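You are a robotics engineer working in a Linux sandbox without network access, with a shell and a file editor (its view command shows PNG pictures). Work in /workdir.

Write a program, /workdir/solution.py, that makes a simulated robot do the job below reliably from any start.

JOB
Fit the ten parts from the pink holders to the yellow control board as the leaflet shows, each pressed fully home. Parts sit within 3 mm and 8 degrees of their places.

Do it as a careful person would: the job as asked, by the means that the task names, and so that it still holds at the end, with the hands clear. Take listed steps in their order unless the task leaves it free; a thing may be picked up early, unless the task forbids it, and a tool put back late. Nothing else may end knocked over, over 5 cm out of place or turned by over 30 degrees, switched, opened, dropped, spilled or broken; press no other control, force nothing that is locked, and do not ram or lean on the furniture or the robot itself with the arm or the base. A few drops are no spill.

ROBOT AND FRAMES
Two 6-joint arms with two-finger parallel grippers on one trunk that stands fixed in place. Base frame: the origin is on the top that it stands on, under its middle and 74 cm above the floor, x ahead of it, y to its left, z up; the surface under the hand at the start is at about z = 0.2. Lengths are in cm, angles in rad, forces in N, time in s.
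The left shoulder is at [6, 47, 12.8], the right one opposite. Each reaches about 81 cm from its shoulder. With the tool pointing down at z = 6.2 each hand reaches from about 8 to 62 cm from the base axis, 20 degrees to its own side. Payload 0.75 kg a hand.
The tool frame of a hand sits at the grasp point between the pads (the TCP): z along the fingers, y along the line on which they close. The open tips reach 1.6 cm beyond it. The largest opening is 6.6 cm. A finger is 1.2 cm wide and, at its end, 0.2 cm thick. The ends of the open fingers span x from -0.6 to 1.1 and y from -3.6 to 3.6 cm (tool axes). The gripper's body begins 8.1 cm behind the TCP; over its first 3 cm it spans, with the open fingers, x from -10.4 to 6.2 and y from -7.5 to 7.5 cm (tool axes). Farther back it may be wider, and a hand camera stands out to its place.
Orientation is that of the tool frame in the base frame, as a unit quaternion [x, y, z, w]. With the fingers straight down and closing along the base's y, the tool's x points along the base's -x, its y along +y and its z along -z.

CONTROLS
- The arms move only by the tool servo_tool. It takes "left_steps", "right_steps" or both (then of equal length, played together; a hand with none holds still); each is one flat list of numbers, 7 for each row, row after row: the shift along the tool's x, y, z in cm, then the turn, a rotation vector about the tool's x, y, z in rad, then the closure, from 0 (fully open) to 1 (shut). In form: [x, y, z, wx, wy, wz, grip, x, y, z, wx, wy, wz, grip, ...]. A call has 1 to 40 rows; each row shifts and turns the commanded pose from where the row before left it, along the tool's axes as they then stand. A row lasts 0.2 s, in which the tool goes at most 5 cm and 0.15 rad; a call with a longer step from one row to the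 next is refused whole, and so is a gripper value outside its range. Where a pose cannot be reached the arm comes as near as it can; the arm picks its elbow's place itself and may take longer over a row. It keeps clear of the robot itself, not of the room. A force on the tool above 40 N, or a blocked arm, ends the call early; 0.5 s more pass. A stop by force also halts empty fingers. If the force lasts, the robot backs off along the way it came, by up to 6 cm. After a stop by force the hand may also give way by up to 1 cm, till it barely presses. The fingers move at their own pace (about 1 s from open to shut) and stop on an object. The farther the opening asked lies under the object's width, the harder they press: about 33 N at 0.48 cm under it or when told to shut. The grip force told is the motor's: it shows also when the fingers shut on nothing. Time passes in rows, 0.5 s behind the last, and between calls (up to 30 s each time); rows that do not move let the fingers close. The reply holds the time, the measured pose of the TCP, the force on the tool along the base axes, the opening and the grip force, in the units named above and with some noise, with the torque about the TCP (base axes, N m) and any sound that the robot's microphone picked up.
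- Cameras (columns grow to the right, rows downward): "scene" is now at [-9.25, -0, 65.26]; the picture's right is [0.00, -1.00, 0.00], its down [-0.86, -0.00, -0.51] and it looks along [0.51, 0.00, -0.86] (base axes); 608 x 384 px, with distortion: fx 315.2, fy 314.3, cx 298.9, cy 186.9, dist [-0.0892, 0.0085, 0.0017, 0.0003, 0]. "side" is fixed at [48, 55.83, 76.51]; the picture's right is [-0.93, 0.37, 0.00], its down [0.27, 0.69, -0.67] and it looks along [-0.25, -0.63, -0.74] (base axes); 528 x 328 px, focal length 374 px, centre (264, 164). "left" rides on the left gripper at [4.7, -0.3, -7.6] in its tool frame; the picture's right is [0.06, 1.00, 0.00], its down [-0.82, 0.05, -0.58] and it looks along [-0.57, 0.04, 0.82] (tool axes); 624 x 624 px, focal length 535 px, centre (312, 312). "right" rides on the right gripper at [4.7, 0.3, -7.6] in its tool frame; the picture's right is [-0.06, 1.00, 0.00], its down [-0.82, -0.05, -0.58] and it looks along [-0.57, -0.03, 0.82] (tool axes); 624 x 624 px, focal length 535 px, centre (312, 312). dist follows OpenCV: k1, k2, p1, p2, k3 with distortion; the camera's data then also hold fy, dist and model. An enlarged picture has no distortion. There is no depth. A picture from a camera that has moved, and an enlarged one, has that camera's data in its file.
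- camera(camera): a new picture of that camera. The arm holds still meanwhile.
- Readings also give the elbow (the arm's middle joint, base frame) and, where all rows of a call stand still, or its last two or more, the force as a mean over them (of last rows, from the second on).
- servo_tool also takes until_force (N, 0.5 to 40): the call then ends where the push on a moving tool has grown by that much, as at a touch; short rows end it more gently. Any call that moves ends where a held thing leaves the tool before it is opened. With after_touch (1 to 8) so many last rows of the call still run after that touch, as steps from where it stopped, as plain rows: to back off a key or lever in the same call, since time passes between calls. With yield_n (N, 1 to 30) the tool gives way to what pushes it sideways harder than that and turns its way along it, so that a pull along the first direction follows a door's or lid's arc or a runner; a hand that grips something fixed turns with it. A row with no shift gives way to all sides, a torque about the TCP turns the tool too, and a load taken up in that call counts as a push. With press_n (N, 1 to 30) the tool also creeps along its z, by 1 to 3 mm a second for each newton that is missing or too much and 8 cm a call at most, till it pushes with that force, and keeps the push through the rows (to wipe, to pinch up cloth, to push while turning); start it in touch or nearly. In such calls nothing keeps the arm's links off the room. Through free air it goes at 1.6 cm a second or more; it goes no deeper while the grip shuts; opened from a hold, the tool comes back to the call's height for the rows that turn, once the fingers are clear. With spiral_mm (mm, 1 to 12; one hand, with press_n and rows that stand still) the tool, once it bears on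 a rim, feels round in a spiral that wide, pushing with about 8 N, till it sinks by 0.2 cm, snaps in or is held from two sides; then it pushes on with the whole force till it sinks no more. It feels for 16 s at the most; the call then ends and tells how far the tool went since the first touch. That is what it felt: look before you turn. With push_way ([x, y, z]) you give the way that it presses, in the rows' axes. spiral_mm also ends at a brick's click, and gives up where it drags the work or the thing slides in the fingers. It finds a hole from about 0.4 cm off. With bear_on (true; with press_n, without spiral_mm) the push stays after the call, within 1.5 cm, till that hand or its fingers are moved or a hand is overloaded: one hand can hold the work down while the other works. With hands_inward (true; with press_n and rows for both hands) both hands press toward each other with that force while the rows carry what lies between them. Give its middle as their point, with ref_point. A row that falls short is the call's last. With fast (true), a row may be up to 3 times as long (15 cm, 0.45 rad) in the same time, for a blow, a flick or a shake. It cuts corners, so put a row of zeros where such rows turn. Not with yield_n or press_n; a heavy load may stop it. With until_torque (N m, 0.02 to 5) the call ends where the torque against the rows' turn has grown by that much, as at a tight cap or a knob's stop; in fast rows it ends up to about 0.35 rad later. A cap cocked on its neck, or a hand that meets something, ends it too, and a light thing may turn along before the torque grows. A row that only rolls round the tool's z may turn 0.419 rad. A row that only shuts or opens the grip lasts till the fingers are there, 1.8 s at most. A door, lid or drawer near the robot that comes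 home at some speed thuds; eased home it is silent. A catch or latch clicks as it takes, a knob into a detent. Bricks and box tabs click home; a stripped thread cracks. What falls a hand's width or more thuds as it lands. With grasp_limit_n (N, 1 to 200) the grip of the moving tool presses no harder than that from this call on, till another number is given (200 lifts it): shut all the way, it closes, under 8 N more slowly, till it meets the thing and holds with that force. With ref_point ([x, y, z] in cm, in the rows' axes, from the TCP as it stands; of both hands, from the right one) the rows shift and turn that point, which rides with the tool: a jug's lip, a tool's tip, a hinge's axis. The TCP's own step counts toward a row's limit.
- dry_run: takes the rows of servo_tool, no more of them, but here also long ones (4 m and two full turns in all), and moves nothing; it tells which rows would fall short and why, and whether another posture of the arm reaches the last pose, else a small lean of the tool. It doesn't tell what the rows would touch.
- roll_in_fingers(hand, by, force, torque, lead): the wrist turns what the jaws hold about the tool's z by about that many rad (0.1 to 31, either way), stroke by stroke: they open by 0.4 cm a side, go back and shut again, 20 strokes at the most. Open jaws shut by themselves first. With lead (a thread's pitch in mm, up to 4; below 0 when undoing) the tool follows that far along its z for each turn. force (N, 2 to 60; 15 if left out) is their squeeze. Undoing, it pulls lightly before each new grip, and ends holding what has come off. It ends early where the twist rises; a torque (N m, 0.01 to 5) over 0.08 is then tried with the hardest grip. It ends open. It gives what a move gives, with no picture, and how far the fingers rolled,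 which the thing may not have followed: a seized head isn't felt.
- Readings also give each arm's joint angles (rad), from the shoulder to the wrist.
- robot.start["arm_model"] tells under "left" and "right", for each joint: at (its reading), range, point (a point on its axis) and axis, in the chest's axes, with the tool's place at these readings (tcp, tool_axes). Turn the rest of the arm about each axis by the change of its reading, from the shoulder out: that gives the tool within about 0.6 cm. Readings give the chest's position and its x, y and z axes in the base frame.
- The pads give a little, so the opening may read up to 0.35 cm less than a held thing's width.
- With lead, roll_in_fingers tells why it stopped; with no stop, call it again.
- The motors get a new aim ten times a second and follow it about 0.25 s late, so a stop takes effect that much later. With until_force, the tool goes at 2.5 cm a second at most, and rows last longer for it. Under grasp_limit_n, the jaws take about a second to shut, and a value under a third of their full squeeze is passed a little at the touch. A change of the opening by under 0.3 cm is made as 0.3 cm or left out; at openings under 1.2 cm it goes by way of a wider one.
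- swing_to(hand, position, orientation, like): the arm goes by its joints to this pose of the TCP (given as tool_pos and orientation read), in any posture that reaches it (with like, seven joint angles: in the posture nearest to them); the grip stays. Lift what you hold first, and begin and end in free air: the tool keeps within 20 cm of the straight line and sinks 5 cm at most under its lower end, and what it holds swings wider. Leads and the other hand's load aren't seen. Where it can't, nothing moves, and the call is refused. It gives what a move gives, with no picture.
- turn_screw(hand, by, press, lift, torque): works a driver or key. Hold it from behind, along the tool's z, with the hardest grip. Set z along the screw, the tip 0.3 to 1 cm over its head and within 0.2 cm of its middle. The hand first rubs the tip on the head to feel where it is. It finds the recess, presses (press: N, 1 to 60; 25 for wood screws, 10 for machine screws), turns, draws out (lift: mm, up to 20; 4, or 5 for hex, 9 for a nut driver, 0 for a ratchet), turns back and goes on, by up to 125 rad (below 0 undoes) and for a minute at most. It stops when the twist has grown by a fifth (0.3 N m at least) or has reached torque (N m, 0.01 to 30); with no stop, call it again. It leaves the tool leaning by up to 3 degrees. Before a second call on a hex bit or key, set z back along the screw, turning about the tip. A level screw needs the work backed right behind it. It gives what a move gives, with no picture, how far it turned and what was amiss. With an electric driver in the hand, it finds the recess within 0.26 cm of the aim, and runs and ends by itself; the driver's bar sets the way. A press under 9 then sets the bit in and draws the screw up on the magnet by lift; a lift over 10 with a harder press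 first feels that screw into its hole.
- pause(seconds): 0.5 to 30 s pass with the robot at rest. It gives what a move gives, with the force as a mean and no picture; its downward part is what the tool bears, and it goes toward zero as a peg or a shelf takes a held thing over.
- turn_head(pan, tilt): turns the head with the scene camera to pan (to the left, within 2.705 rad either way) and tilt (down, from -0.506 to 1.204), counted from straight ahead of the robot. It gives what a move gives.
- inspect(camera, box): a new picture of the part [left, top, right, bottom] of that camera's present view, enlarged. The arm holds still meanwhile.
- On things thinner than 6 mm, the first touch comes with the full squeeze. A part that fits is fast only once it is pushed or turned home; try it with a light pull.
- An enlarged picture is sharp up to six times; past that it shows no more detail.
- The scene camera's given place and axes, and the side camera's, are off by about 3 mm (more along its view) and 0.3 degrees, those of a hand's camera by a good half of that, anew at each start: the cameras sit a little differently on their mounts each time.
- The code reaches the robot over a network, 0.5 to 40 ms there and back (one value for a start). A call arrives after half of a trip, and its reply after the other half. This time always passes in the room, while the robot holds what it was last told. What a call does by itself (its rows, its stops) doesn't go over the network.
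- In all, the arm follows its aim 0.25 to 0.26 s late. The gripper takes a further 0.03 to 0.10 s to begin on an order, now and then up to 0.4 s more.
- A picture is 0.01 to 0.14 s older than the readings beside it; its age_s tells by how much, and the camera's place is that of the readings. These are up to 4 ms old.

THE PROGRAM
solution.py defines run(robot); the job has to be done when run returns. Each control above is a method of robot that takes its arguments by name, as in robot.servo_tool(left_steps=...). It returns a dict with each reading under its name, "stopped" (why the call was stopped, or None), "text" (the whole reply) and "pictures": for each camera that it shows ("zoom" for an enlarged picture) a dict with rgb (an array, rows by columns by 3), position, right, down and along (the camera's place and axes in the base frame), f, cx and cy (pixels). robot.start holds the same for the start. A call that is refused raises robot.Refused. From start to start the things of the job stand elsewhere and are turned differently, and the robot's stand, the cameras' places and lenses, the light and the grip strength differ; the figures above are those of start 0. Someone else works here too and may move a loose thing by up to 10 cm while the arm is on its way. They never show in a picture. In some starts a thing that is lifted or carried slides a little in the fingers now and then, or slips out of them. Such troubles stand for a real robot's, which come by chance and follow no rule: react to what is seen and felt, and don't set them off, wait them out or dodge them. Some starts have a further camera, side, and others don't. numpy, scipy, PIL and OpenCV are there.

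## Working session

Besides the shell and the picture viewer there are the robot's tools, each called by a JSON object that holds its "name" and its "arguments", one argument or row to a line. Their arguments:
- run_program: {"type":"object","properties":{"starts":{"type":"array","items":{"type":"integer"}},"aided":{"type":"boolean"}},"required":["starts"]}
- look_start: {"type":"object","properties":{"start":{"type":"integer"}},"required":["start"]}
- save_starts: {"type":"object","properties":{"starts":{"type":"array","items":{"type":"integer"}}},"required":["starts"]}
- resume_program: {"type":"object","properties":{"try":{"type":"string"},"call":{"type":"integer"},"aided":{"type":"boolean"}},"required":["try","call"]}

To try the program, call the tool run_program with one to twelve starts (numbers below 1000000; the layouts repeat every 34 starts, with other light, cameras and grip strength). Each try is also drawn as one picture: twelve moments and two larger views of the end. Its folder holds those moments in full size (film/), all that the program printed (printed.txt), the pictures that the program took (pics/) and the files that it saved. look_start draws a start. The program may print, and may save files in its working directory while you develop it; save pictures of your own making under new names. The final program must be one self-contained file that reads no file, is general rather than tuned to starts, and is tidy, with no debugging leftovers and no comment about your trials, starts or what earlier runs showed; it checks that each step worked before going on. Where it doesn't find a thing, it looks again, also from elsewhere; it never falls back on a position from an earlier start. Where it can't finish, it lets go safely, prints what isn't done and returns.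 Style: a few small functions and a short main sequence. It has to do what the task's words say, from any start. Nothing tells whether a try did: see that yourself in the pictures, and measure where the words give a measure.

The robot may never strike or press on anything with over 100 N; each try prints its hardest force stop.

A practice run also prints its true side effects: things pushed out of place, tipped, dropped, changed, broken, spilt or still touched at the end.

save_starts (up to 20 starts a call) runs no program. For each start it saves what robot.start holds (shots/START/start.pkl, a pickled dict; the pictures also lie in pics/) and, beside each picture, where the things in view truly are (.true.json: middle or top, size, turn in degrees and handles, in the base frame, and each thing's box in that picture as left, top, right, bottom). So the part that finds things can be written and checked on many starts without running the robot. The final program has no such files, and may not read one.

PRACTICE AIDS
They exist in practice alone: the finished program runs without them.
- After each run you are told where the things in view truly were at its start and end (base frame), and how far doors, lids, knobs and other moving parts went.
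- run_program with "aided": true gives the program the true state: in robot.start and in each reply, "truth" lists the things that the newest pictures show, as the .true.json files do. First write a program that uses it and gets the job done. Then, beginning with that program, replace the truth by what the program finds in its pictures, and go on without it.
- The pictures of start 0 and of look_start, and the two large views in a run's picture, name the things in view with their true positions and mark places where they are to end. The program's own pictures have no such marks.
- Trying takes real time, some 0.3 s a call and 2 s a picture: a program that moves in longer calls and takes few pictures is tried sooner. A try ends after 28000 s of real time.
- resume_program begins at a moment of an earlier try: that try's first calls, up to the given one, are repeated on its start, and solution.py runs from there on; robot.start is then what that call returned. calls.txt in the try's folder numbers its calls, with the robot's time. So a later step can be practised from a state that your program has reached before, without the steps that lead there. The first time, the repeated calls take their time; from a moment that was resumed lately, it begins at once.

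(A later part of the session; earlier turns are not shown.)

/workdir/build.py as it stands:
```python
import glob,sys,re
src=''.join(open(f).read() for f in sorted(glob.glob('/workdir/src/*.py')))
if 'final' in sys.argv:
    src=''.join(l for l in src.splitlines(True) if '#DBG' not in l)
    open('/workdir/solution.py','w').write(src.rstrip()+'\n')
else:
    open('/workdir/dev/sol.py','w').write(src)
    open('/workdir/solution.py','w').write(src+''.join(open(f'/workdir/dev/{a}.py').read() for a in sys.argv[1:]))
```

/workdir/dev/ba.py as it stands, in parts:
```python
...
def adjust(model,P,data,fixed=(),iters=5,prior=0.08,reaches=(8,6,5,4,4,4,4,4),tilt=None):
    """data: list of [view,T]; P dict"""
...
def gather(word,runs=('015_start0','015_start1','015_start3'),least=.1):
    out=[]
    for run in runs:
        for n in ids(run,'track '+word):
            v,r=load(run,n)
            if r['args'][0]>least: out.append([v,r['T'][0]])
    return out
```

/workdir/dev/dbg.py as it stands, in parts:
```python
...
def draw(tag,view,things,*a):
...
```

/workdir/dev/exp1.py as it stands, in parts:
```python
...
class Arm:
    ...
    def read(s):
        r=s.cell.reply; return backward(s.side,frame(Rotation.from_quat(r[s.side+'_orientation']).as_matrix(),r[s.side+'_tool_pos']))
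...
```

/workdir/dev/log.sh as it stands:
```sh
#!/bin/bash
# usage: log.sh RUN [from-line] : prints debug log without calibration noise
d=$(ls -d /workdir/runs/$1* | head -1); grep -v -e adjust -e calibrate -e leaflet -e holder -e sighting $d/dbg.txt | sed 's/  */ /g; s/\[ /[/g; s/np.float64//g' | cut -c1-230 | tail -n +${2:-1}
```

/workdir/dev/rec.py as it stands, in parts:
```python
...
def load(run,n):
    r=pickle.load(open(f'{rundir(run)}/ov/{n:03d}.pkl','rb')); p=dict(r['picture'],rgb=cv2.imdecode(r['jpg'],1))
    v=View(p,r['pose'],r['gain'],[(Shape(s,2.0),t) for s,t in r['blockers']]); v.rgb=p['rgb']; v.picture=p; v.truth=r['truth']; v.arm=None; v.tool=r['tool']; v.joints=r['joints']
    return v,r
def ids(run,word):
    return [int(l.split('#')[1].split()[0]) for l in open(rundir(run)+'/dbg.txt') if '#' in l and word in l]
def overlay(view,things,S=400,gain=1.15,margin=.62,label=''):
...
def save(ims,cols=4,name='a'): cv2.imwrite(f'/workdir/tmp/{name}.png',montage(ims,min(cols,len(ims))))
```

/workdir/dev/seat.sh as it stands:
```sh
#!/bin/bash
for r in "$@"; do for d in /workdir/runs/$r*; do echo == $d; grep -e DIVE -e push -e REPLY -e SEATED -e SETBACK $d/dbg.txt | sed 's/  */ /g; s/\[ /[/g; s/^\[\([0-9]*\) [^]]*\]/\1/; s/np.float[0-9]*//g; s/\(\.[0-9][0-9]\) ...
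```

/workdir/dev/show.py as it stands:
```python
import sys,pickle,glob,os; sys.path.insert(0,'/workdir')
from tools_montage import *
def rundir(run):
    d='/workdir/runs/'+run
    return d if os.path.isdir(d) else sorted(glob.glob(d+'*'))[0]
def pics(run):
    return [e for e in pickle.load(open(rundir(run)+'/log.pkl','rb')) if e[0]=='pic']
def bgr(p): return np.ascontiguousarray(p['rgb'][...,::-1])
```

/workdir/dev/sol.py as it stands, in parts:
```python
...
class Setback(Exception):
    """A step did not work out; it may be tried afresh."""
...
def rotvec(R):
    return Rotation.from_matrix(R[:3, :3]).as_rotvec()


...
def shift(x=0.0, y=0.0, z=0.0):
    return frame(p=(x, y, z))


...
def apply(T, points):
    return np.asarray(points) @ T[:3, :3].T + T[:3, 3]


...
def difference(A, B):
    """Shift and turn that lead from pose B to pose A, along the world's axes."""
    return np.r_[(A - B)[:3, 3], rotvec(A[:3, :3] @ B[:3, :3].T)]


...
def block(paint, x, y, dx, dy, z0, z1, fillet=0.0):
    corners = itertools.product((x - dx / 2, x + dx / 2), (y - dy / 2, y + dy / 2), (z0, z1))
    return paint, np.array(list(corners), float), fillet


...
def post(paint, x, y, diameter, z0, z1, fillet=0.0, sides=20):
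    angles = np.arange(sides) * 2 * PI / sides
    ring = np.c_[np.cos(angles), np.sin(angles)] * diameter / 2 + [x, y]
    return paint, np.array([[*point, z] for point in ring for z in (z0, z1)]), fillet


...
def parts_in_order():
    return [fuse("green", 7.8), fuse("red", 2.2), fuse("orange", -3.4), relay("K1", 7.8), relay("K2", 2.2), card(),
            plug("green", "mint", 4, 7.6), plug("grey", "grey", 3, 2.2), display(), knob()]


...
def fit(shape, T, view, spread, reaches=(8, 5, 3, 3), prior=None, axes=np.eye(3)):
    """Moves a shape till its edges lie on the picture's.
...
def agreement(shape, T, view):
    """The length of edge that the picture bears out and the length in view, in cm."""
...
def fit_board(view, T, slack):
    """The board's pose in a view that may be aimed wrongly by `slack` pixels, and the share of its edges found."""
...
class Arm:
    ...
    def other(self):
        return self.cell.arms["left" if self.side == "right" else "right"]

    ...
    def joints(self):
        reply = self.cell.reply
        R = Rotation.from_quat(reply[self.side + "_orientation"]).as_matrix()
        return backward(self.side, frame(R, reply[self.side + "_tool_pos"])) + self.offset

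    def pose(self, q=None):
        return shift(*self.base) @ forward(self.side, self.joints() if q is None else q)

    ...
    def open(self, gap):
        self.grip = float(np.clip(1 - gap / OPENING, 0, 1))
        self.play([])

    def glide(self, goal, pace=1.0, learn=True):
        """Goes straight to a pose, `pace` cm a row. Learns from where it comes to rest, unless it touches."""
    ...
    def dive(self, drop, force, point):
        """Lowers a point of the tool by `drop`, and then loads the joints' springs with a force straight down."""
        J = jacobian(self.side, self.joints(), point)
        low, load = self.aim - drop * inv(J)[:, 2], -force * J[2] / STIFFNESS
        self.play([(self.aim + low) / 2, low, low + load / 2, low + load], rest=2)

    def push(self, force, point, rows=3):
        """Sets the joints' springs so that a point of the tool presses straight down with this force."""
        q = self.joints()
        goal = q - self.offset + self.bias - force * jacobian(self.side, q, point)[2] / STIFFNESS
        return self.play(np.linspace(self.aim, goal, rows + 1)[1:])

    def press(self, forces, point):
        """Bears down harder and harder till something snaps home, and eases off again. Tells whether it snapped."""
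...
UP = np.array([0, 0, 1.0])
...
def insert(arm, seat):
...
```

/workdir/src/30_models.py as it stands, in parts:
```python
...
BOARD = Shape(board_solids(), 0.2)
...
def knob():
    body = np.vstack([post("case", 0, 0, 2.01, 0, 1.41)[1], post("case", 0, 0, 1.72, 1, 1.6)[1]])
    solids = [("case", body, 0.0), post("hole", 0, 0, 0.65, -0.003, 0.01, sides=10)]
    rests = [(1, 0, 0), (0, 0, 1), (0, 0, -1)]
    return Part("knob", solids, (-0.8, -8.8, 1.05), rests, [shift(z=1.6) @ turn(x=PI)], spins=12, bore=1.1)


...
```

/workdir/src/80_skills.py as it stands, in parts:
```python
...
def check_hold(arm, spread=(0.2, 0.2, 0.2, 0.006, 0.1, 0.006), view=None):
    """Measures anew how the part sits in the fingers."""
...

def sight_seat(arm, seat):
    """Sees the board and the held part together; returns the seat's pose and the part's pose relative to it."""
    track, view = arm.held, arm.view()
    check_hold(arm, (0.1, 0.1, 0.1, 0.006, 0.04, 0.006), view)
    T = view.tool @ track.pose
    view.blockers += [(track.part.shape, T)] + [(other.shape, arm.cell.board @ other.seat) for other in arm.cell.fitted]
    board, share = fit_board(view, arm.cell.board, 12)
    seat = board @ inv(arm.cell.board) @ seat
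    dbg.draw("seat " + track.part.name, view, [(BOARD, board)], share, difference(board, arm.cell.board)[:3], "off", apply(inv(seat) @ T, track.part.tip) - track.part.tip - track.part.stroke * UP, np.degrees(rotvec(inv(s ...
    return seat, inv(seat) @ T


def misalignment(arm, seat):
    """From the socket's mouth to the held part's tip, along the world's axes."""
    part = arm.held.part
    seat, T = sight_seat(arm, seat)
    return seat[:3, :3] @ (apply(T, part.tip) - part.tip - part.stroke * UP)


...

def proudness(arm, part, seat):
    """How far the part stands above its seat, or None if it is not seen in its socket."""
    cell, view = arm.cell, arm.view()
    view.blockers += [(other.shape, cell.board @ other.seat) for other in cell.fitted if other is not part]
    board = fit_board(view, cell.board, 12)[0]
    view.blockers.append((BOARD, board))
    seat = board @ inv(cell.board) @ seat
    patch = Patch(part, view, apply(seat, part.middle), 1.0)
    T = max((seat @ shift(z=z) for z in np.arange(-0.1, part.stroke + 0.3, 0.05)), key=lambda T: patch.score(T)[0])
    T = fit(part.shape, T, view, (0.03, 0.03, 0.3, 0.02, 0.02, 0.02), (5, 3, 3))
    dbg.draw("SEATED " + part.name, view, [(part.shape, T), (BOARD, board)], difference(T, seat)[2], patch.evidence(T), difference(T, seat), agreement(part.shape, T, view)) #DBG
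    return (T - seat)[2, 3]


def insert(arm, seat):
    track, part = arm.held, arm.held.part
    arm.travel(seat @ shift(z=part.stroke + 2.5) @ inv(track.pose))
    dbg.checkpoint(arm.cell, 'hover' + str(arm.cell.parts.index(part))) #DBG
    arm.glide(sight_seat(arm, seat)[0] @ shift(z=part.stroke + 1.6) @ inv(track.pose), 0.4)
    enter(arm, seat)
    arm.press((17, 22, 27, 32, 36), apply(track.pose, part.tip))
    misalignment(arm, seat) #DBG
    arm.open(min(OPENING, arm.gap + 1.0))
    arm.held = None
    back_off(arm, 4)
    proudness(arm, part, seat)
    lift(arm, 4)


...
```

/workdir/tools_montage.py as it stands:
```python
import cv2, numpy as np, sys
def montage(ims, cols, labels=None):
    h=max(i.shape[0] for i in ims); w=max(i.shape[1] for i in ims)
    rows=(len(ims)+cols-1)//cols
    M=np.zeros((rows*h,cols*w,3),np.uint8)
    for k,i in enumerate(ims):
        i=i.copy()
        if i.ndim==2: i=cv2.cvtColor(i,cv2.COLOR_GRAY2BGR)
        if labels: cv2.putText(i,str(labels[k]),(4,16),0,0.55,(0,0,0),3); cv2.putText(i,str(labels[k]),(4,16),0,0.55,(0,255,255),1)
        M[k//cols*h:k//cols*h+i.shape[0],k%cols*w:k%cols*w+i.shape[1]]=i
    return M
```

View /workdir/tmp/a.png

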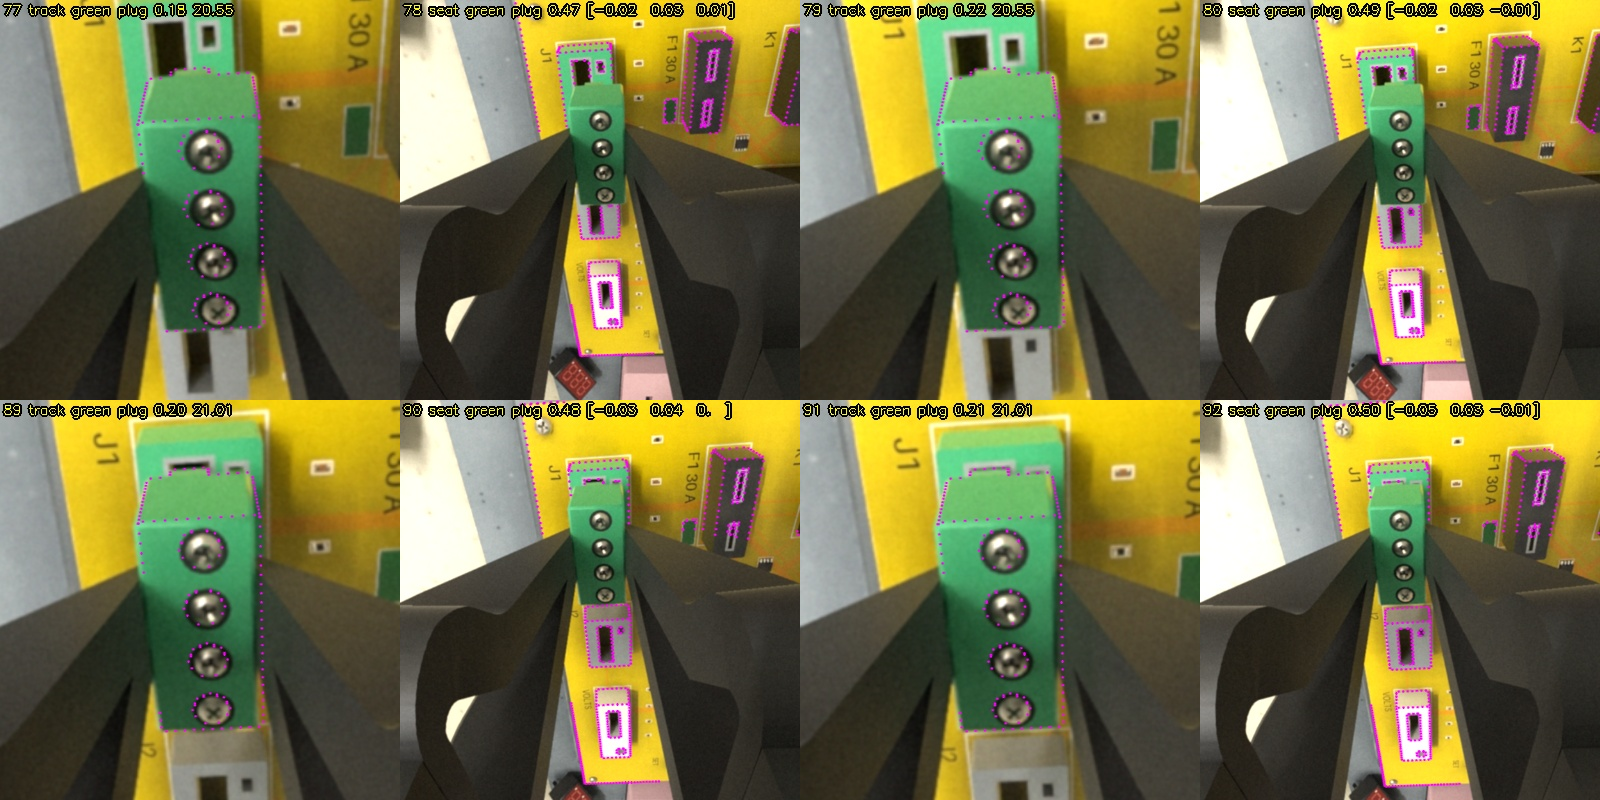

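```bash
cd /workdir
python3 - <<'EOF'
s=open('src/80_skills.py').read()
a=s.index('def sight_seat('); b=s.index('def proudness(')
s=s[:a]+'''class Approach:
    """Steers the tip of a held part onto its socket."""

    def __init__(self, arm, seat):
        self.arm, self.seat, self.part = arm, seat, arm.held.part
        self.trim, self.fix = np.zeros(3), np.zeros(3)

    def sight(self):
        """Sees the board and the held part together; returns the way from the socket's mouth to the tip."""
        arm, part, view = self.arm, self.part, self.arm.view()
        check_hold(arm, (0.1, 0.1, 0.1, 0.006, 0.04, 0.006), view)
        T = view.tool @ arm.held.pose
        view.blockers += [(part.shape, T)] + [(other.shape, arm.cell.board @ other.seat) for other in arm.cell.fitted]
        board, share = fit_board(view, arm.cell.board, 12)
        self.seen, self.tip = board @ inv(arm.cell.board) @ self.seat, apply(arm.held.pose, part.tip)
        self.ray = apply(T, part.tip) - view.eye
        error = apply(T, part.tip) - apply(self.seen, part.tip + part.stroke * UP) + self.fix
        dbg.draw("seat " + part.name, view, [(BOARD, board)], share, difference(board, arm.cell.board)[:3], "off", error, np.degrees(rotvec(inv(self.seen) @ T)), arm.cell.reply[arm.side + "_contact_force"]) #DBG
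        return error

    def hover(self, aside, height):
        goal = shift(*aside + self.trim - self.fix) @ self.seen @ shift(z=self.part.stroke + height)
        self.arm.glide(goal @ inv(self.arm.held.pose), 0.4, learn=False)
        return self.sight() - aside - height * UP

    def lower(self, aside, height, tolerance):
        """Comes down till the tip hovers close to the aim, then lets it sink. Tells how far under the mouth it got."""
        for attempt in range(6):
            self.hover(aside, 1.0)
            error = self.hover(aside, height)
            self.trim -= error * (0.8 if norm(error) > 0.2 else 0.4)
            if norm(error[:2]) < tolerance + 0.012 * attempt:
                break
        self.arm.dive(error[2] + 1.6 * height, 6, self.tip)
        depth = -self.sight()[2]
        dbg.say("DIVE", aside[:2], attempt, error, depth, self.arm.cell.reply[self.arm.side + "_contact_force"]) #DBG
        return depth

    def enter(self):
        """Touches down beside the hole, which tells the depth that the camera judges poorly, then finds the hole."""
        self.sight()
        self.trim -= 0.8 * self.hover(np.zeros(3), 1.6)
        self.fix = self.lower(-0.55 * self.seat[:3, 1], 0.45, 0.15) * self.ray / self.ray[2]
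        for aside in ((0, 0), (0, 0), (0.1, 0), (-0.1, 0), (0, 0.08), (0, -0.08), (0.2, 0), (-0.2, 0), (0, 0)):
            depth = self.lower(self.arm.pose()[:3, :2] @ aside * [1, 1, 0], 0.25, 0.06)
            if 0.04 < depth < 0.25:
                self.arm.push(17, self.tip)
                depth = -self.sight()[2]
                dbg.say("DIVE2", depth) #DBG
            if depth > 0.18:
                return
        raise Setback(f"the {self.part.name} does not go in")


'''+s[b:]
s=s.replace('''    arm.glide(sight_seat(arm, seat)[0] @ shift(z=part.stroke + 1.6) @ inv(track.pose), 0.4)
    enter(arm, seat)
    arm.press((17, 22, 27, 32, 36), apply(track.pose, part.tip))
    misalignment(arm, seat) #DBG
''','''    approach = Approach(arm, seat)
    approach.enter()
    arm.press((17, 22, 27, 32, 36), approach.tip)
    dbg.say("push depth", -approach.sight()[2], part.stroke) #DBG
''')
open('src/80_skills.py','w').write(s)
s=open('src/30_models.py').read()
s=s.replace("(-0.8, -8.8, 1.05)","(-0.8, -8.8, 1.14)").replace("bore=1.1","bore=1.05")
open('src/30_models.py','w').write(s)
EOF
python3 build.py common e_ins
```

```text
(no output)
```

{"name": "resume_program", "arguments": {
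  "try": "016_start1",
  "call": 230
}}

```text
start 1: the program ran to its end; ended at 338 s after 40 calls; force stops 0; side effects: none; picture: runs/025_start1/film.png
truly, at the start (base frame, cm): blue plug-in relay middle [48.1, 27.1, 1.5], turned -145.0 degrees; blue plug-in relay middle [46.9, -5.1, 1.5], turned -107.0 degrees; green controller card middle [41.2, -23.2, 3.2], turned -93.0 degrees; green blade fuse middle [42.1, 5.4, 0.6], turned 17.0 degrees; red blade fuse middle [47.1, 9.7, 0.6], turned -178.0 degrees; orange blade fuse middle [21.7, 13.5, 0.5], turned -115.0 degrees; green terminal plug middle [44.4, 19.8, 0.9], turned 136.0 degrees; grey terminal plug middle [19.3, 9.0, 1.1], turned 88.0 degrees; red display module middle [23.9, -18.3, 1.1], turned 109.0 degrees; black knob middle [28.1, -33.0, 1.0], turned -24.0 degrees; pink parts holder middle [33.5, 19.5, 1.1], turned -90.0 degrees; pink parts holder middle [35.8, -22.9, 1.4], turned -93.0 degrees; brass thumb nut middle [28.4, 32.2, 0.9], turned 90.0 degrees; ferrite bar middle [35.5, 41.0, 0.7], turned -94.0 degrees; copper secondary coil middle [26.6, 41.0, 1.2], turned -86.0 degrees; control board leaflet middle [62.5, -3.2, 13.4], turned -90.0 degrees
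truly, at the end (base frame, cm): blue plug-in relay middle [42.5, 23.4, 2.0], turned 141.0 degrees; blue plug-in relay middle [46.9, -5.1, 1.5], turned -107.0 degrees; green controller card middle [36.4, -7.8, 5.1], turned -90.0 degrees; green blade fuse middle [42.1, 5.4, 0.6], turned 17.0 degrees; red blade fuse middle [47.1, 9.7, 0.6], turned -178.0 degrees; orange blade fuse middle [17.0, 16.4, 0.4], turned -115.0 degrees; green terminal plug middle [27.5, 5.6, 4.2], turned -90.0 degrees; grey terminal plug middle [19.3, 9.0, 1.1], turned 88.0 degrees; red display module middle [23.9, -18.3, 1.1], turned 109.0 degrees; black knob middle [28.1, -33.0, 1.0], turned -24.0 degrees; copper secondary coil middle [26.6, 41.0, 1.2], turned -86.0 degrees; brass thumb nut middle [28.4, 32.2, 0.9], turned 90.0 degrees; pink parts holder middle [33.0, 19.6, 1.1], turned -88.0 degrees; ferrite bar middle [35.5, 41.0, 0.7], turned -94.0 degrees; transformer foot plate middle [28.0, 55.0, 4.2], turned -90.0 degrees; steel clamp yoke middle [37.5, 55.0, 0.7], turned -88.0 degrees
resumed /workdir/runs/016_start1/ck_hover6.pkl
```

{"name": "resume_program", "arguments": {
  "try": "016_start3",
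  "call": 329
}}

```text
start 3: the program ran to its end; ended at 522 s after 41 calls; force stops 0; side effects: none; picture: runs/026_start3/film.png
truly, at the start (base frame, cm): blue plug-in relay middle [40.1, 0.3, 1.5], turned -13.0 degrees; blue plug-in relay middle [42.4, 28.4, 1.5], turned -90.0 degrees; green controller card middle [28.5, -26.2, 3.2], turned -78.0 degrees; green blade fuse middle [40.9, -12.0, 0.6], turned -90.0 degrees; red blade fuse middle [42.3, -26.8, 0.6], turned -174.0 degrees; orange blade fuse middle [38.0, 13.8, 0.6], turned -30.0 degrees; green terminal plug middle [40.1, 5.8, 0.9], turned -28.0 degrees; grey terminal plug middle [32.4, 16.0, 0.9], turned -11.0 degrees; red display module middle [15.5, -14.3, 1.1], turned -107.0 degrees; black knob middle [39.2, -18.7, 1.0], turned -88.0 degrees; control board leaflet middle [55.8, -0.4, 13.4], turned -95.0 degrees; pink parts holder middle [28.5, 23.2, 1.1], turned -93.0 degrees; pink parts holder middle [23.3, -27.4, 1.4], turned -78.0 degrees; brass thumb nut middle [23.4, 32.2, 0.9], turned 90.0 degrees; ferrite bar middle [30.4, 41.0, 0.7], turned -94.0 degrees; copper secondary coil middle [21.6, 41.0, 1.2], turned -86.0 degrees
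truly, at the end (base frame, cm): blue plug-in relay middle [37.9, -2.0, 1.5], turned -32.0 degrees; blue plug-in relay middle [42.4, 28.4, 1.5], turned -90.0 degrees; green controller card middle [31.4, -7.8, 5.1], turned -90.0 degrees; green blade fuse middle [14.6, -3.1, 0.4], turned -59.0 degrees; red blade fuse middle [17.5, -2.0, 0.8], turned 86.0 degrees; orange blade fuse middle [38.0, 13.8, 0.6], turned -30.0 degrees; green terminal plug middle [40.1, 5.8, 0.9], turned -28.0 degrees; grey terminal plug middle [32.4, 16.0, 0.9], turned -11.0 degrees; red display module middle [16.1, 1.5, 1.1], turned -4.0 degrees; black knob middle [26.4, -10.8, 4.7], turned -147.0 degrees; brass thumb nut middle [23.4, 32.2, 0.9], turned 90.0 degrees; copper secondary coil middle [21.6, 41.0, 1.2], turned -86.0 degrees; ferrite bar middle [30.4, 41.0, 0.7], turned -94.0 degrees; pink parts holder middle [23.0, -27.5, 1.4], turned -78.0 degrees; pink parts holder middle [28.5, 23.2, 1.1], turned -93.0 degrees; transformer foot plate middle [22.9, 55.0, 4.2], turned -90.0 degrees
resumed /workdir/runs/016_start3/ck_hover9.pkl
```

{"name": "resume_program", "arguments": {
  "try": "016_start0",
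  "call": 85
}}

```text
start 0: the program ran to its end; ended at 171 s after 44 calls; force stops 0; side effects: none; picture: runs/027_start0/film.png
truly, at the start (base frame, cm): blue plug-in relay middle [16.7, 26.5, 1.5], turned 164.0 degrees; blue plug-in relay middle [41.0, 16.5, 1.5], turned 138.0 degrees; green controller card middle [30.3, -24.9, 3.2], turned -97.0 degrees; green blade fuse middle [39.9, 1.3, 0.6], turned -152.0 degrees; red blade fuse middle [38.0, -11.1, 0.6], turned 173.0 degrees; orange blade fuse middle [47.6, 20.1, 0.6], turned 26.0 degrees; green terminal plug middle [17.3, 19.0, 0.9], turned 148.0 degrees; grey terminal plug middle [36.4, 7.5, 0.9], turned -50.0 degrees; red display module middle [40.5, -28.4, 1.3], turned 128.0 degrees; black knob middle [32.9, -19.9, 2.8], turned 33.0 degrees; pink parts holder middle [24.9, -24.2, 1.4], turned -97.0 degrees; pink parts holder middle [28.5, 19.5, 1.1], turned -90.0 degrees; control board leaflet middle [54.9, -8.7, 13.4], turned -87.0 degrees; brass thumb nut middle [23.4, 32.2, 0.9], turned 90.0 degrees; ferrite bar middle [30.5, 41.0, 0.7], turned -94.0 degrees; copper secondary coil middle [21.6, 41.0, 1.2], turned -86.0 degrees
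truly, at the end (base frame, cm): blue plug-in relay middle [16.7, 26.5, 1.5], turned 164.0 degrees; blue plug-in relay middle [41.0, 16.5, 1.5], turned 138.0 degrees; green controller card middle [30.3, -24.9, 3.2], turned -97.0 degrees; green blade fuse middle [26.8, 5.8, 4.6], turned 90.0 degrees; red blade fuse middle [38.0, -11.1, 0.6], turned 173.0 degrees; orange blade fuse middle [47.6, 20.1, 0.6], turned 26.0 degrees; green terminal plug middle [17.3, 19.0, 0.9], turned 148.0 degrees; grey terminal plug middle [36.4, 7.5, 0.9], turned -50.0 degrees; red display module middle [40.5, -28.4, 1.3], turned 128.0 degrees; black knob middle [32.9, -19.9, 2.8], turned 33.0 degrees; pink parts holder middle [28.5, 19.5, 1.1], turned -90.0 degrees; pink parts holder middle [24.9, -24.2, 1.4], turned -97.0 degrees; brass thumb nut middle [23.4, 32.2, 0.9], turned 90.0 degrees; control board leaflet middle [54.9, -8.7, 13.4], turned -87.0 degrees; copper secondary coil middle [21.6, 41.0, 1.2], turned -86.0 degrees; ferrite bar middle [30.5, 41.0, 0.7], turned -94.0 degrees
resumed /workdir/runs/016_start0/ck_hover0.pkl
```

```bash
cd /workdir; dev/seat.sh 025 026 027
```

```text
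== /workdir/runs/025_start1
240 DIVE [-0. -0.55] 0 [0.09 -0.05 -0.21] -0.16 [-1.1, -4.0, -0.7]
258 DIVE [0. 0.] 3 [0.01 -0.01 -0.28] 0.15 [5.2, 12.6, 6.1]
260 DIVE2 0.35
261 push 17 [1.0, 3.2, 18.6] [27.82 5.8 3.37] False
262 push 22 [-0.4, -0.2, 18.2] [27.83 5.8 3.2 ] False
263 REPLY right None ['heard: snap']
263 push 27 [-3.3, -6.8, 24.7] [27.87 5.81 2.92] True
264 push 27 [-1.9, -3.5, 27.6] [27.87 5.81 2.91]
266 push depth 0.76 0.80
269 #109 SEATED green plug 0.18 9.83 [-0.01 0.01 0.18 -0. -0.01 0. ] ((5.57), (21.80))
== /workdir/runs/026_start3
339 DIVE [-0.48 -0.27] 0 [0.12 -0.07 -0.02] -0.10 [0.3, -0.2, 16.5]
361 DIVE [0. 0.] 4 [0.05 0.02 0.02] 0.65 [0.9, 2.2, 2.7]
362 push 17 [1.6, 2.3, 13.2] [26.38 -10.73 3.82] False
363 REPLY right None ['heard: snap']
363 push 22 [0.6, -0.9, 22.0] [26.39 -10.73 3.71] True
364 push 22 [2.4, 1.1, 24.4] [26.39 -10.73 3.7 ]
366 push depth 1.09 1.05
369 #146 SEATED knob 0.03 5.85 [0. -0.01 0.03 0.01 0. 0. ] ((3.44), (13.40))
== /workdir/runs/027_start0
103 DIVE [-0. 0.55] 2 [0.09 -0.04 -0.01] -0.01 [0.7, -1.0, 14.3]
117 DIVE [0. 0.] 2 [-0.01 0.05 0.05] 0.36 [-1.0, 1.5, 7.2]
118 push 17 [0.7, -0.3, 11.5] [27.08 6. 3.3 ] False
119 push 22 [2.3, -1.7, 19.4] [27.07 5.98 3.18] False
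120 push 27 [0.3, 1.5, 21.0] [27.09 5.95 2.99] False
121 push 32 [0.4, -0.2, 28.3] [27.07 5.97 2.91] False
122 REPLY left None ['heard: snap']
122 push 36 [-0.4, 0.2, 30.3] [27.04 5.91 2.7 ] True
123 push 36 [-2.3, 4.3, 29.7] [27.01 5.91 2.69]
125 push depth 1.23 1.25
128 #64 SEATED green fuse -0.04 7.95 [0. 0.01 -0.04 -0. 0.01 -0. ] ((5.07), (10.58))
```

```bash
cd /workdir; dev/log.sh 025 | grep -e ' seat ' -e DIVE | cut -c1-200; python3 - <<'EOF'
import sys; sys.path.insert(0,'/workdir/dev')
from show import *
import numpy as np
np.set_printoptions(suppress=True,precision=1,linewidth=200)
a=np.loadtxt('/workdir/runs/025_start1/joints.txt')
for r in a[:14]: print(int(r[0]),(r[2:8]-r[8:14])*1e3,(r[8:14]-a[0,8:14])*1e3)
ims=[cv2.imread(f'/workdir/runs/{d}/ov/{n:03d}.jpg') for d,n in (('025_start1',109),('026_start3',146),('027_start0',64))]
cv2.imwrite('/workdir/tmp/a.png',montage(ims,3))
EOF
```

```text
[232 305s 6r] #78 seat green plug 0.47 [-0.03 0.03 0.01] off [0.37 -0.21 1.63] [-0.57 0.28 -0.3 ] [5.4, 13.3, 1.6]
[234 306s 7r] #80 seat green plug 0.49 [-0.02 0.03 -0.01] off [0.37 -0.25 0.86] [-0.74 0.26 -0.37] [7.2, 14.5, 1.1]
[236 308s 10r] #82 seat green plug 0.48 [-0.03 0.04 -0.01] off [0.14 -0.59 0.77] [-0.84 0.24 -0.28] [6.5, 14.8, 0.7]
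[238 309s 12r] #84 seat green plug 0.47 [-0.03 0.04 0.03] off [0.08 -0.6 0.24] [-0.92 0.28 -0.23] [6.7, 15.5, 1.2]
[240 311s 14r] #86 seat green plug 0.47 [-0.04 0.03 -0.01] off [0.05 -0.73 0.16] [-0.6 0.12 -0.31] [-1.1, -4.0, -0.7]
[240 311s 14r] DIVE [-0. -0.55] 0 [0.09 -0.05 -0.21] -0.16 [-1.1, -4.0, -0.7]
[242 314s 17r] #88 seat green plug 0.47 [-0.03 0.04 -0.01] off [-0.01 -0.08 1.33] [-0.56 0.09 -0.58] [-6.1, -13.7, -2.5]
[244 315s 18r] #90 seat green plug 0.48 [-0.06 0.04 -0.02] off [0.02 0.1 0.71] [0.06 -0.05 -0.49] [4.6, 11.5, 1.6]
[246 316s 20r] #92 seat green plug 0.48 [-0.05 0.03 -0.01] off [-0.02 -0.05 0.77] [-0.68 0.17 -0.48] [0.9, 0.7, -2.2]
[248 318s 22r] #94 seat green plug 0.50 [-0.04 0.04 0.02] off [-0.07 -0.09 -0.02] [-0.27 -0.05 -0.43] [5.9, 14.3, 1.9]
[250 320s 24r] #96 seat green plug 0.47 [-0.03 0.02 -0.02] off [0.01 -0.04 1.19] [-0.64 -0.01 -0.27] [-6.0, -14.2, -2.2]
[252 321s 26r] #98 seat green plug 0.48 [-0.03 0.05 -0. ] off [0.01 0.12 0.84] [-0.36 0.03 -0.13] [1.5, 2.0, -0.2]
[254 322s 28r] #100 seat green plug 0.48 [-0.04 0.05 -0.01] off [-0.04 -0.08 0.29] [-0.67 0.1 -0.11] [7.4, 15.6, 0.5]
[256 324s 30r] #102 seat green plug 0.48 [-0.03 0.03 -0. ] off [0.01 -0.01 -0.03] [-0.19 -0.09 -0.13] [7.1, 12.3, 2.9]
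[258 326s 32r] #104 seat green plug 0.50 [-0.06 0.05 -0. ] off [0.01 -0.01 -0.15] [-0.17 -0.21 0.02] [5.2, 12.6, 6.1]
[258 326s 32r] DIVE [0. 0.] 3 [0.01 -0.01 -0.28] 0.15 [5.2, 12.6, 6.1]
[260 327s 34r] #106 seat green plug 0.50 [-0.06 0.05 -0.04] off [0.02 -0.03 -0.35] [-0.24 -0.13 -0.05] [-2.7, -5.3, 14.7]
[260 327s 34r] DIVE2 0.35
[266 334s 42r] #108 seat green plug 0.49 [-0.05 0.01 -0.02] off [0.06 -0.01 -0.76] [-0.21 -0.23 -0.28] [-4.8, -13.4, -2.1]
231 [  3.6 -35.7   2.2  -5.8  -5.4   1.8] [0. 0. 0. 0. 0. 0.]
233 [  4.8 -38.4  -2.2  -3.9  -3.2  -0.8] [  0.8  -0.5  27.   -1.9 -25.7   2.6]
235 [  4.8 -43.8   5.3  -2.8  -8.5  -2.3] [  3.  -23.4  73.1  -3.  -46.5   4.2]
237 [  4.9 -44.5   7.2   0.6 -10.8   0.8] [  3.4 -22.7  89.6  -2.9 -63.6   1.1]
239 [  4.2  -8.  -14.1  -0.2   4.3  -1.7] [  4.  -43.8 132.8  -2.3 -94.7   3.6]
241 [  4.6 -15.7  -9.1   2.2  -6.2  -0.4] [  9.8  -3.4  12.8  -3.6 -12.7  15. ]
243 [  2.7 -29.8  -4.    3.4   1.1  -7.4] [ 11.   -2.   30.8  -4.8 -40.3  12.6]
245 [  3.6 -28.3 -24.8   0.1  10.5  -7.6] [ 10.7  -3.6  31.2  -3.6 -30.9  12.5]
247 [  4.1 -30.5 -14.1   2.3   7.8  -6.4] [ 10.4 -11.3  72.3  -4.  -70.6  11. ]
249 [  2.6 -14.  -13.    2.5  -2.5  -5.6] [ 10.7   0.1  11.1  -5.4 -13.7  10.2]
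251 [  1.8 -33.8  13.6   1.6 -16.6  -3.1] [ 11.5   0.6  21.2  -3.2 -29.6   7.7]
253 [  0.8 -34.3 -13.5   4.8   6.1  -3.2] [ 12.3  -5.5  51.   -6.2 -49.8   7.9]
255 [  1.9 -31.6  -4.2   4.6  -0.6  -2.2] [ 11.7  -9.1  68.7  -6.6 -70.3   6.8]
257 [  1.9  -9.9 -10.8   4.3  10.6  -1.8] [ 11.7 -16.3  86.4  -6.3 -85.2   6.4]
```

View /workdir/tmp/a.png

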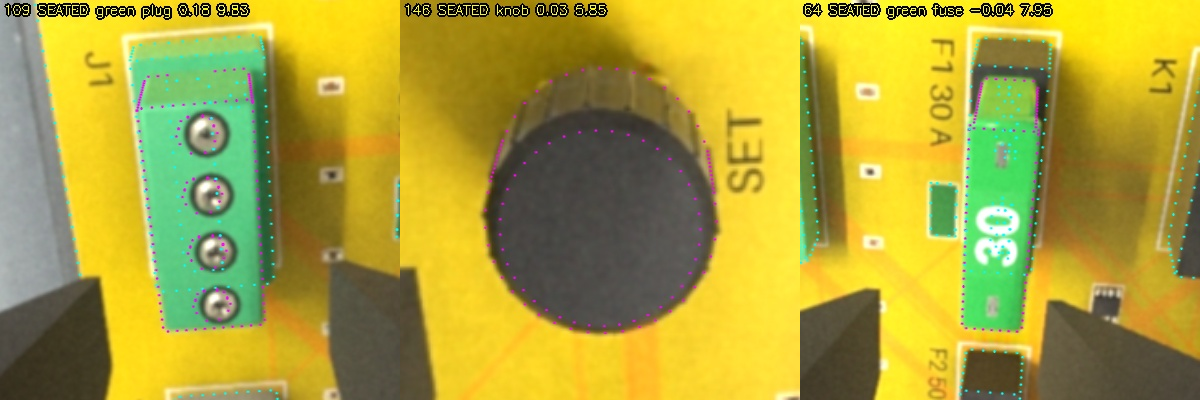

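```bash
cd /workdir; python3 - <<'EOF'
import json,glob
seen={}
for f in glob.glob('shots/*/pics/*scene*.true.json'):
    d=json.load(open(f)); d=d if isinstance(d,list) else d.get('things',d)
    for t in d:
        if t['name'] not in seen: seen[t['name']]=t
for k,t in seen.items(): print(k,t.get('size'))
EOF
cat dev/ba.py; python3 - <<'EOF'
import sys; sys.path.insert(0,'/workdir/dev')
from rec import *
ims=[]
for run in ('015_start0','015_start1'):
  for n in ids(run,'green plug')[-7:]:
    v,r=load(run,n); P={p.name:p for p in parts_in_order()}['green plug']
    ims.append(overlay(v,[(P.shape,fit(P.shape,r['T'][0],v,(.2,.2,.2,.05,.05,.05)))],S=300,label=f'{n}'))
save(ims[:10],5)
EOF
```

```text
blue plug-in relay [2.6, 2.6, 3.6]
green controller card [5.0, 0.6, 4.1]
green blade fuse [2.9, 0.9, 3.4]
red blade fuse [2.9, 0.9, 3.4]
orange blade fuse [2.9, 0.9, 3.4]
green terminal plug [3.0, 1.4, 2.5]
grey terminal plug [2.3, 1.4, 2.5]
red display module [4.6, 2.2, 2.1]
black knob [2.0, 2.0, 1.6]
control board leaflet [42.0, 19.3, 26.5]
pink parts holder [11.2, 15.6, 1.8]
brass thumb nut [2.0, 2.0, 1.4]
ferrite bar [7.0, 3.0, 1.1]
copper secondary coil [4.6, 6.2, 2.2]
yellow primary coil [4.6, 6.2, 2.2]
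three-legged ferrite core [7.0, 3.0, 5.5]
steel clamp yoke [10.6, 3.5, 1.0]
transformer foot plate [12.4, 6.8, 8.0]
transformer leaflet [42.0, 19.3, 26.5]
from rec import *
from scipy.spatial import cKDTree
def adjust(model,P,data,fixed=(),iters=5,prior=0.08,reaches=(8,6,5,4,4,4,4,4),tilt=None):
    """data: list of [view,T]; P dict"""
    names=[k for k in P if k not in fixed]; P=dict(P); P0=dict(P); eps=0.002
    for it in range(iters):
        S=Shape(model(**P)); Sp=[Shape(model(**{**P,k:P[k]+eps})) for k in names]
        H=np.eye(len(names))/prior**2*3; g=np.array([(P0[k]-P[k]) for k in names])/prior**2*3; tot=[]
        for d in data:
            v,T=d; T=d[1]=fit(S,T,v,(.3,.3,.3,.1,.1,.1),(reaches[it],reaches[it]))
            E=visible_edges(S,T,v)
            if len(E[0])<20: continue
            tg,n,w,_=match(E,T,v,reaches[it]); pts=apply(T,E[0]); px=v.pixels(pts); e=((tg-px)*n).sum(1); w=w/(1+(e/(reaches[it]/3))**2)
            local=(pts-v.eye)@v.pose[:3,:3]
            pull=np.c_[n,-(n*local[:,:2]).sum(1)/local[:,2]]*v.f/local[:,2:]@v.pose[:3,:3].T
            A=np.c_[pull,np.cross(pts-T[:3,3],pull)]; B=[]
            for s in Sp:
                Q=s.edges(apply(inv(T),v.eye)); key=lambda X:np.c_[X[0],.3*np.abs(unit(X[1]))]
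                dist,j=cKDTree(key(Q)).query(key(E)); dp=(Q[0][j]-E[0])@T[:3,:3].T/eps
                B.append(np.where(dist<.012,(pull*dp).sum(1),0))
            B=np.array(B).T; Aw=A.T*w; K=inv(Aw@A+np.diag([30,30,30,300,300,300]))
            Br=B-A@(K@(Aw@B)); er=e-A@(K@(Aw@e)); H+=(Br.T*w)@Br/10; g+=(Br.T*w)@er/10
            tot.append(np.divide(*agreement(S,T,v)))
        step=np.linalg.solve(H,g)
        for k,s in zip(names,step): P[k]+=s
        print(it,f'{np.mean(tot):.3f}',' '.join(f'{k}={P[k]:.3f}' for k in names),flush=True)
    print('sd',' '.join(f'{k}={s:.3f}' for k,s in zip(names,np.sqrt(np.diag(inv(H))))))
    return P,Shape(model(**P))
def gather(word,runs=('015_start0','015_start1','015_start3'),least=.1):
    out=[]
    for run in runs:
        for n in ids(run,'track '+word):
            v,r=load(run,n)
            if r['args'][0]>least: out.append([v,r['T'][0]])
    return out
```

View /workdir/tmp/a.png

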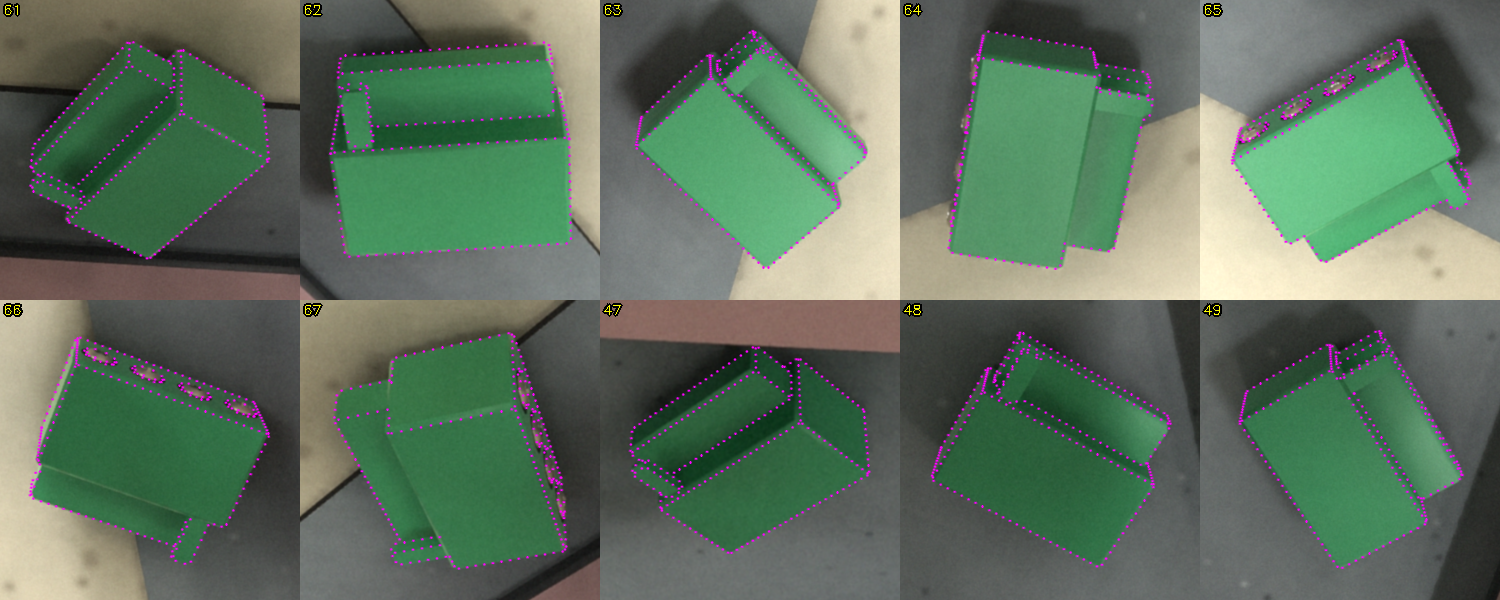

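```bash
cd /workdir; python3 - <<'EOF'
import sys; sys.path.insert(0,'/workdir/dev')
from ba import *
def model(H=1.64,W=3.0,D=1.4,sx=0.1,sd=0.55,pitch=0.75,sz=1.67):
    c='mint'
    return [block(c,0,0,D,W,0,H,0.08),block(c,-0.15,0,0.54,2.7,-0.8,0,0.02),block(c,0.52,1.11,0.17,0.3,-0.8,0,0.02),
      *(post("screw",sx,pitch*(i-1.5),sd,H-0.01,H+sz-1.64,sides=12) for i in range(4))]
data=gather('green plug')
for run,ns in (('025_start1',(77,81,109)),('016_start0',ids('016_start0','track green plug')[-6::2])):
    for n in ns:
        v,r=load(run,n); data.append([v,r['T'][0]])
P,S=adjust(model,dict(H=1.64,W=3.0,D=1.4,sx=.1,sd=.55,pitch=.75,sz=1.67),data,fixed=('W',),iters=4)
v,r=load('025_start1',109); board=r['T'][1]; seat=board@shift(-4.6,7.6,1)
ims=[]
for z in (0,.1,.18):
    T=seat@shift(z=z); ims.append(overlay(v,[(S,T)],S=500,label=f'{z} {np.divide(*agreement(S,T,v)):.2f}'))
T=fit(S,seat,v,(0.03, 0.03, 0.3, 0.02, 0.02, 0.02),(5,3,3)); print(difference(T,seat))
save(ims)
EOF
```

```text
0 0.349 H=1.645 D=1.400 sx=0.093 sd=0.549 pitch=0.750 sz=1.684
1 0.349 H=1.647 D=1.397 sx=0.092 sd=0.543 pitch=0.749 sz=1.691
2 0.351 H=1.647 D=1.393 sx=0.093 sd=0.540 pitch=0.748 sz=1.696
3 0.351 H=1.647 D=1.390 sx=0.095 sd=0.541 pitch=0.748 sz=1.698
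sd H=0.007 D=0.010 sx=0.010 sd=0.011 pitch=0.007 sz=0.007
[-0.01  0.01  0.18 -0.01 -0.   -0.  ]
```

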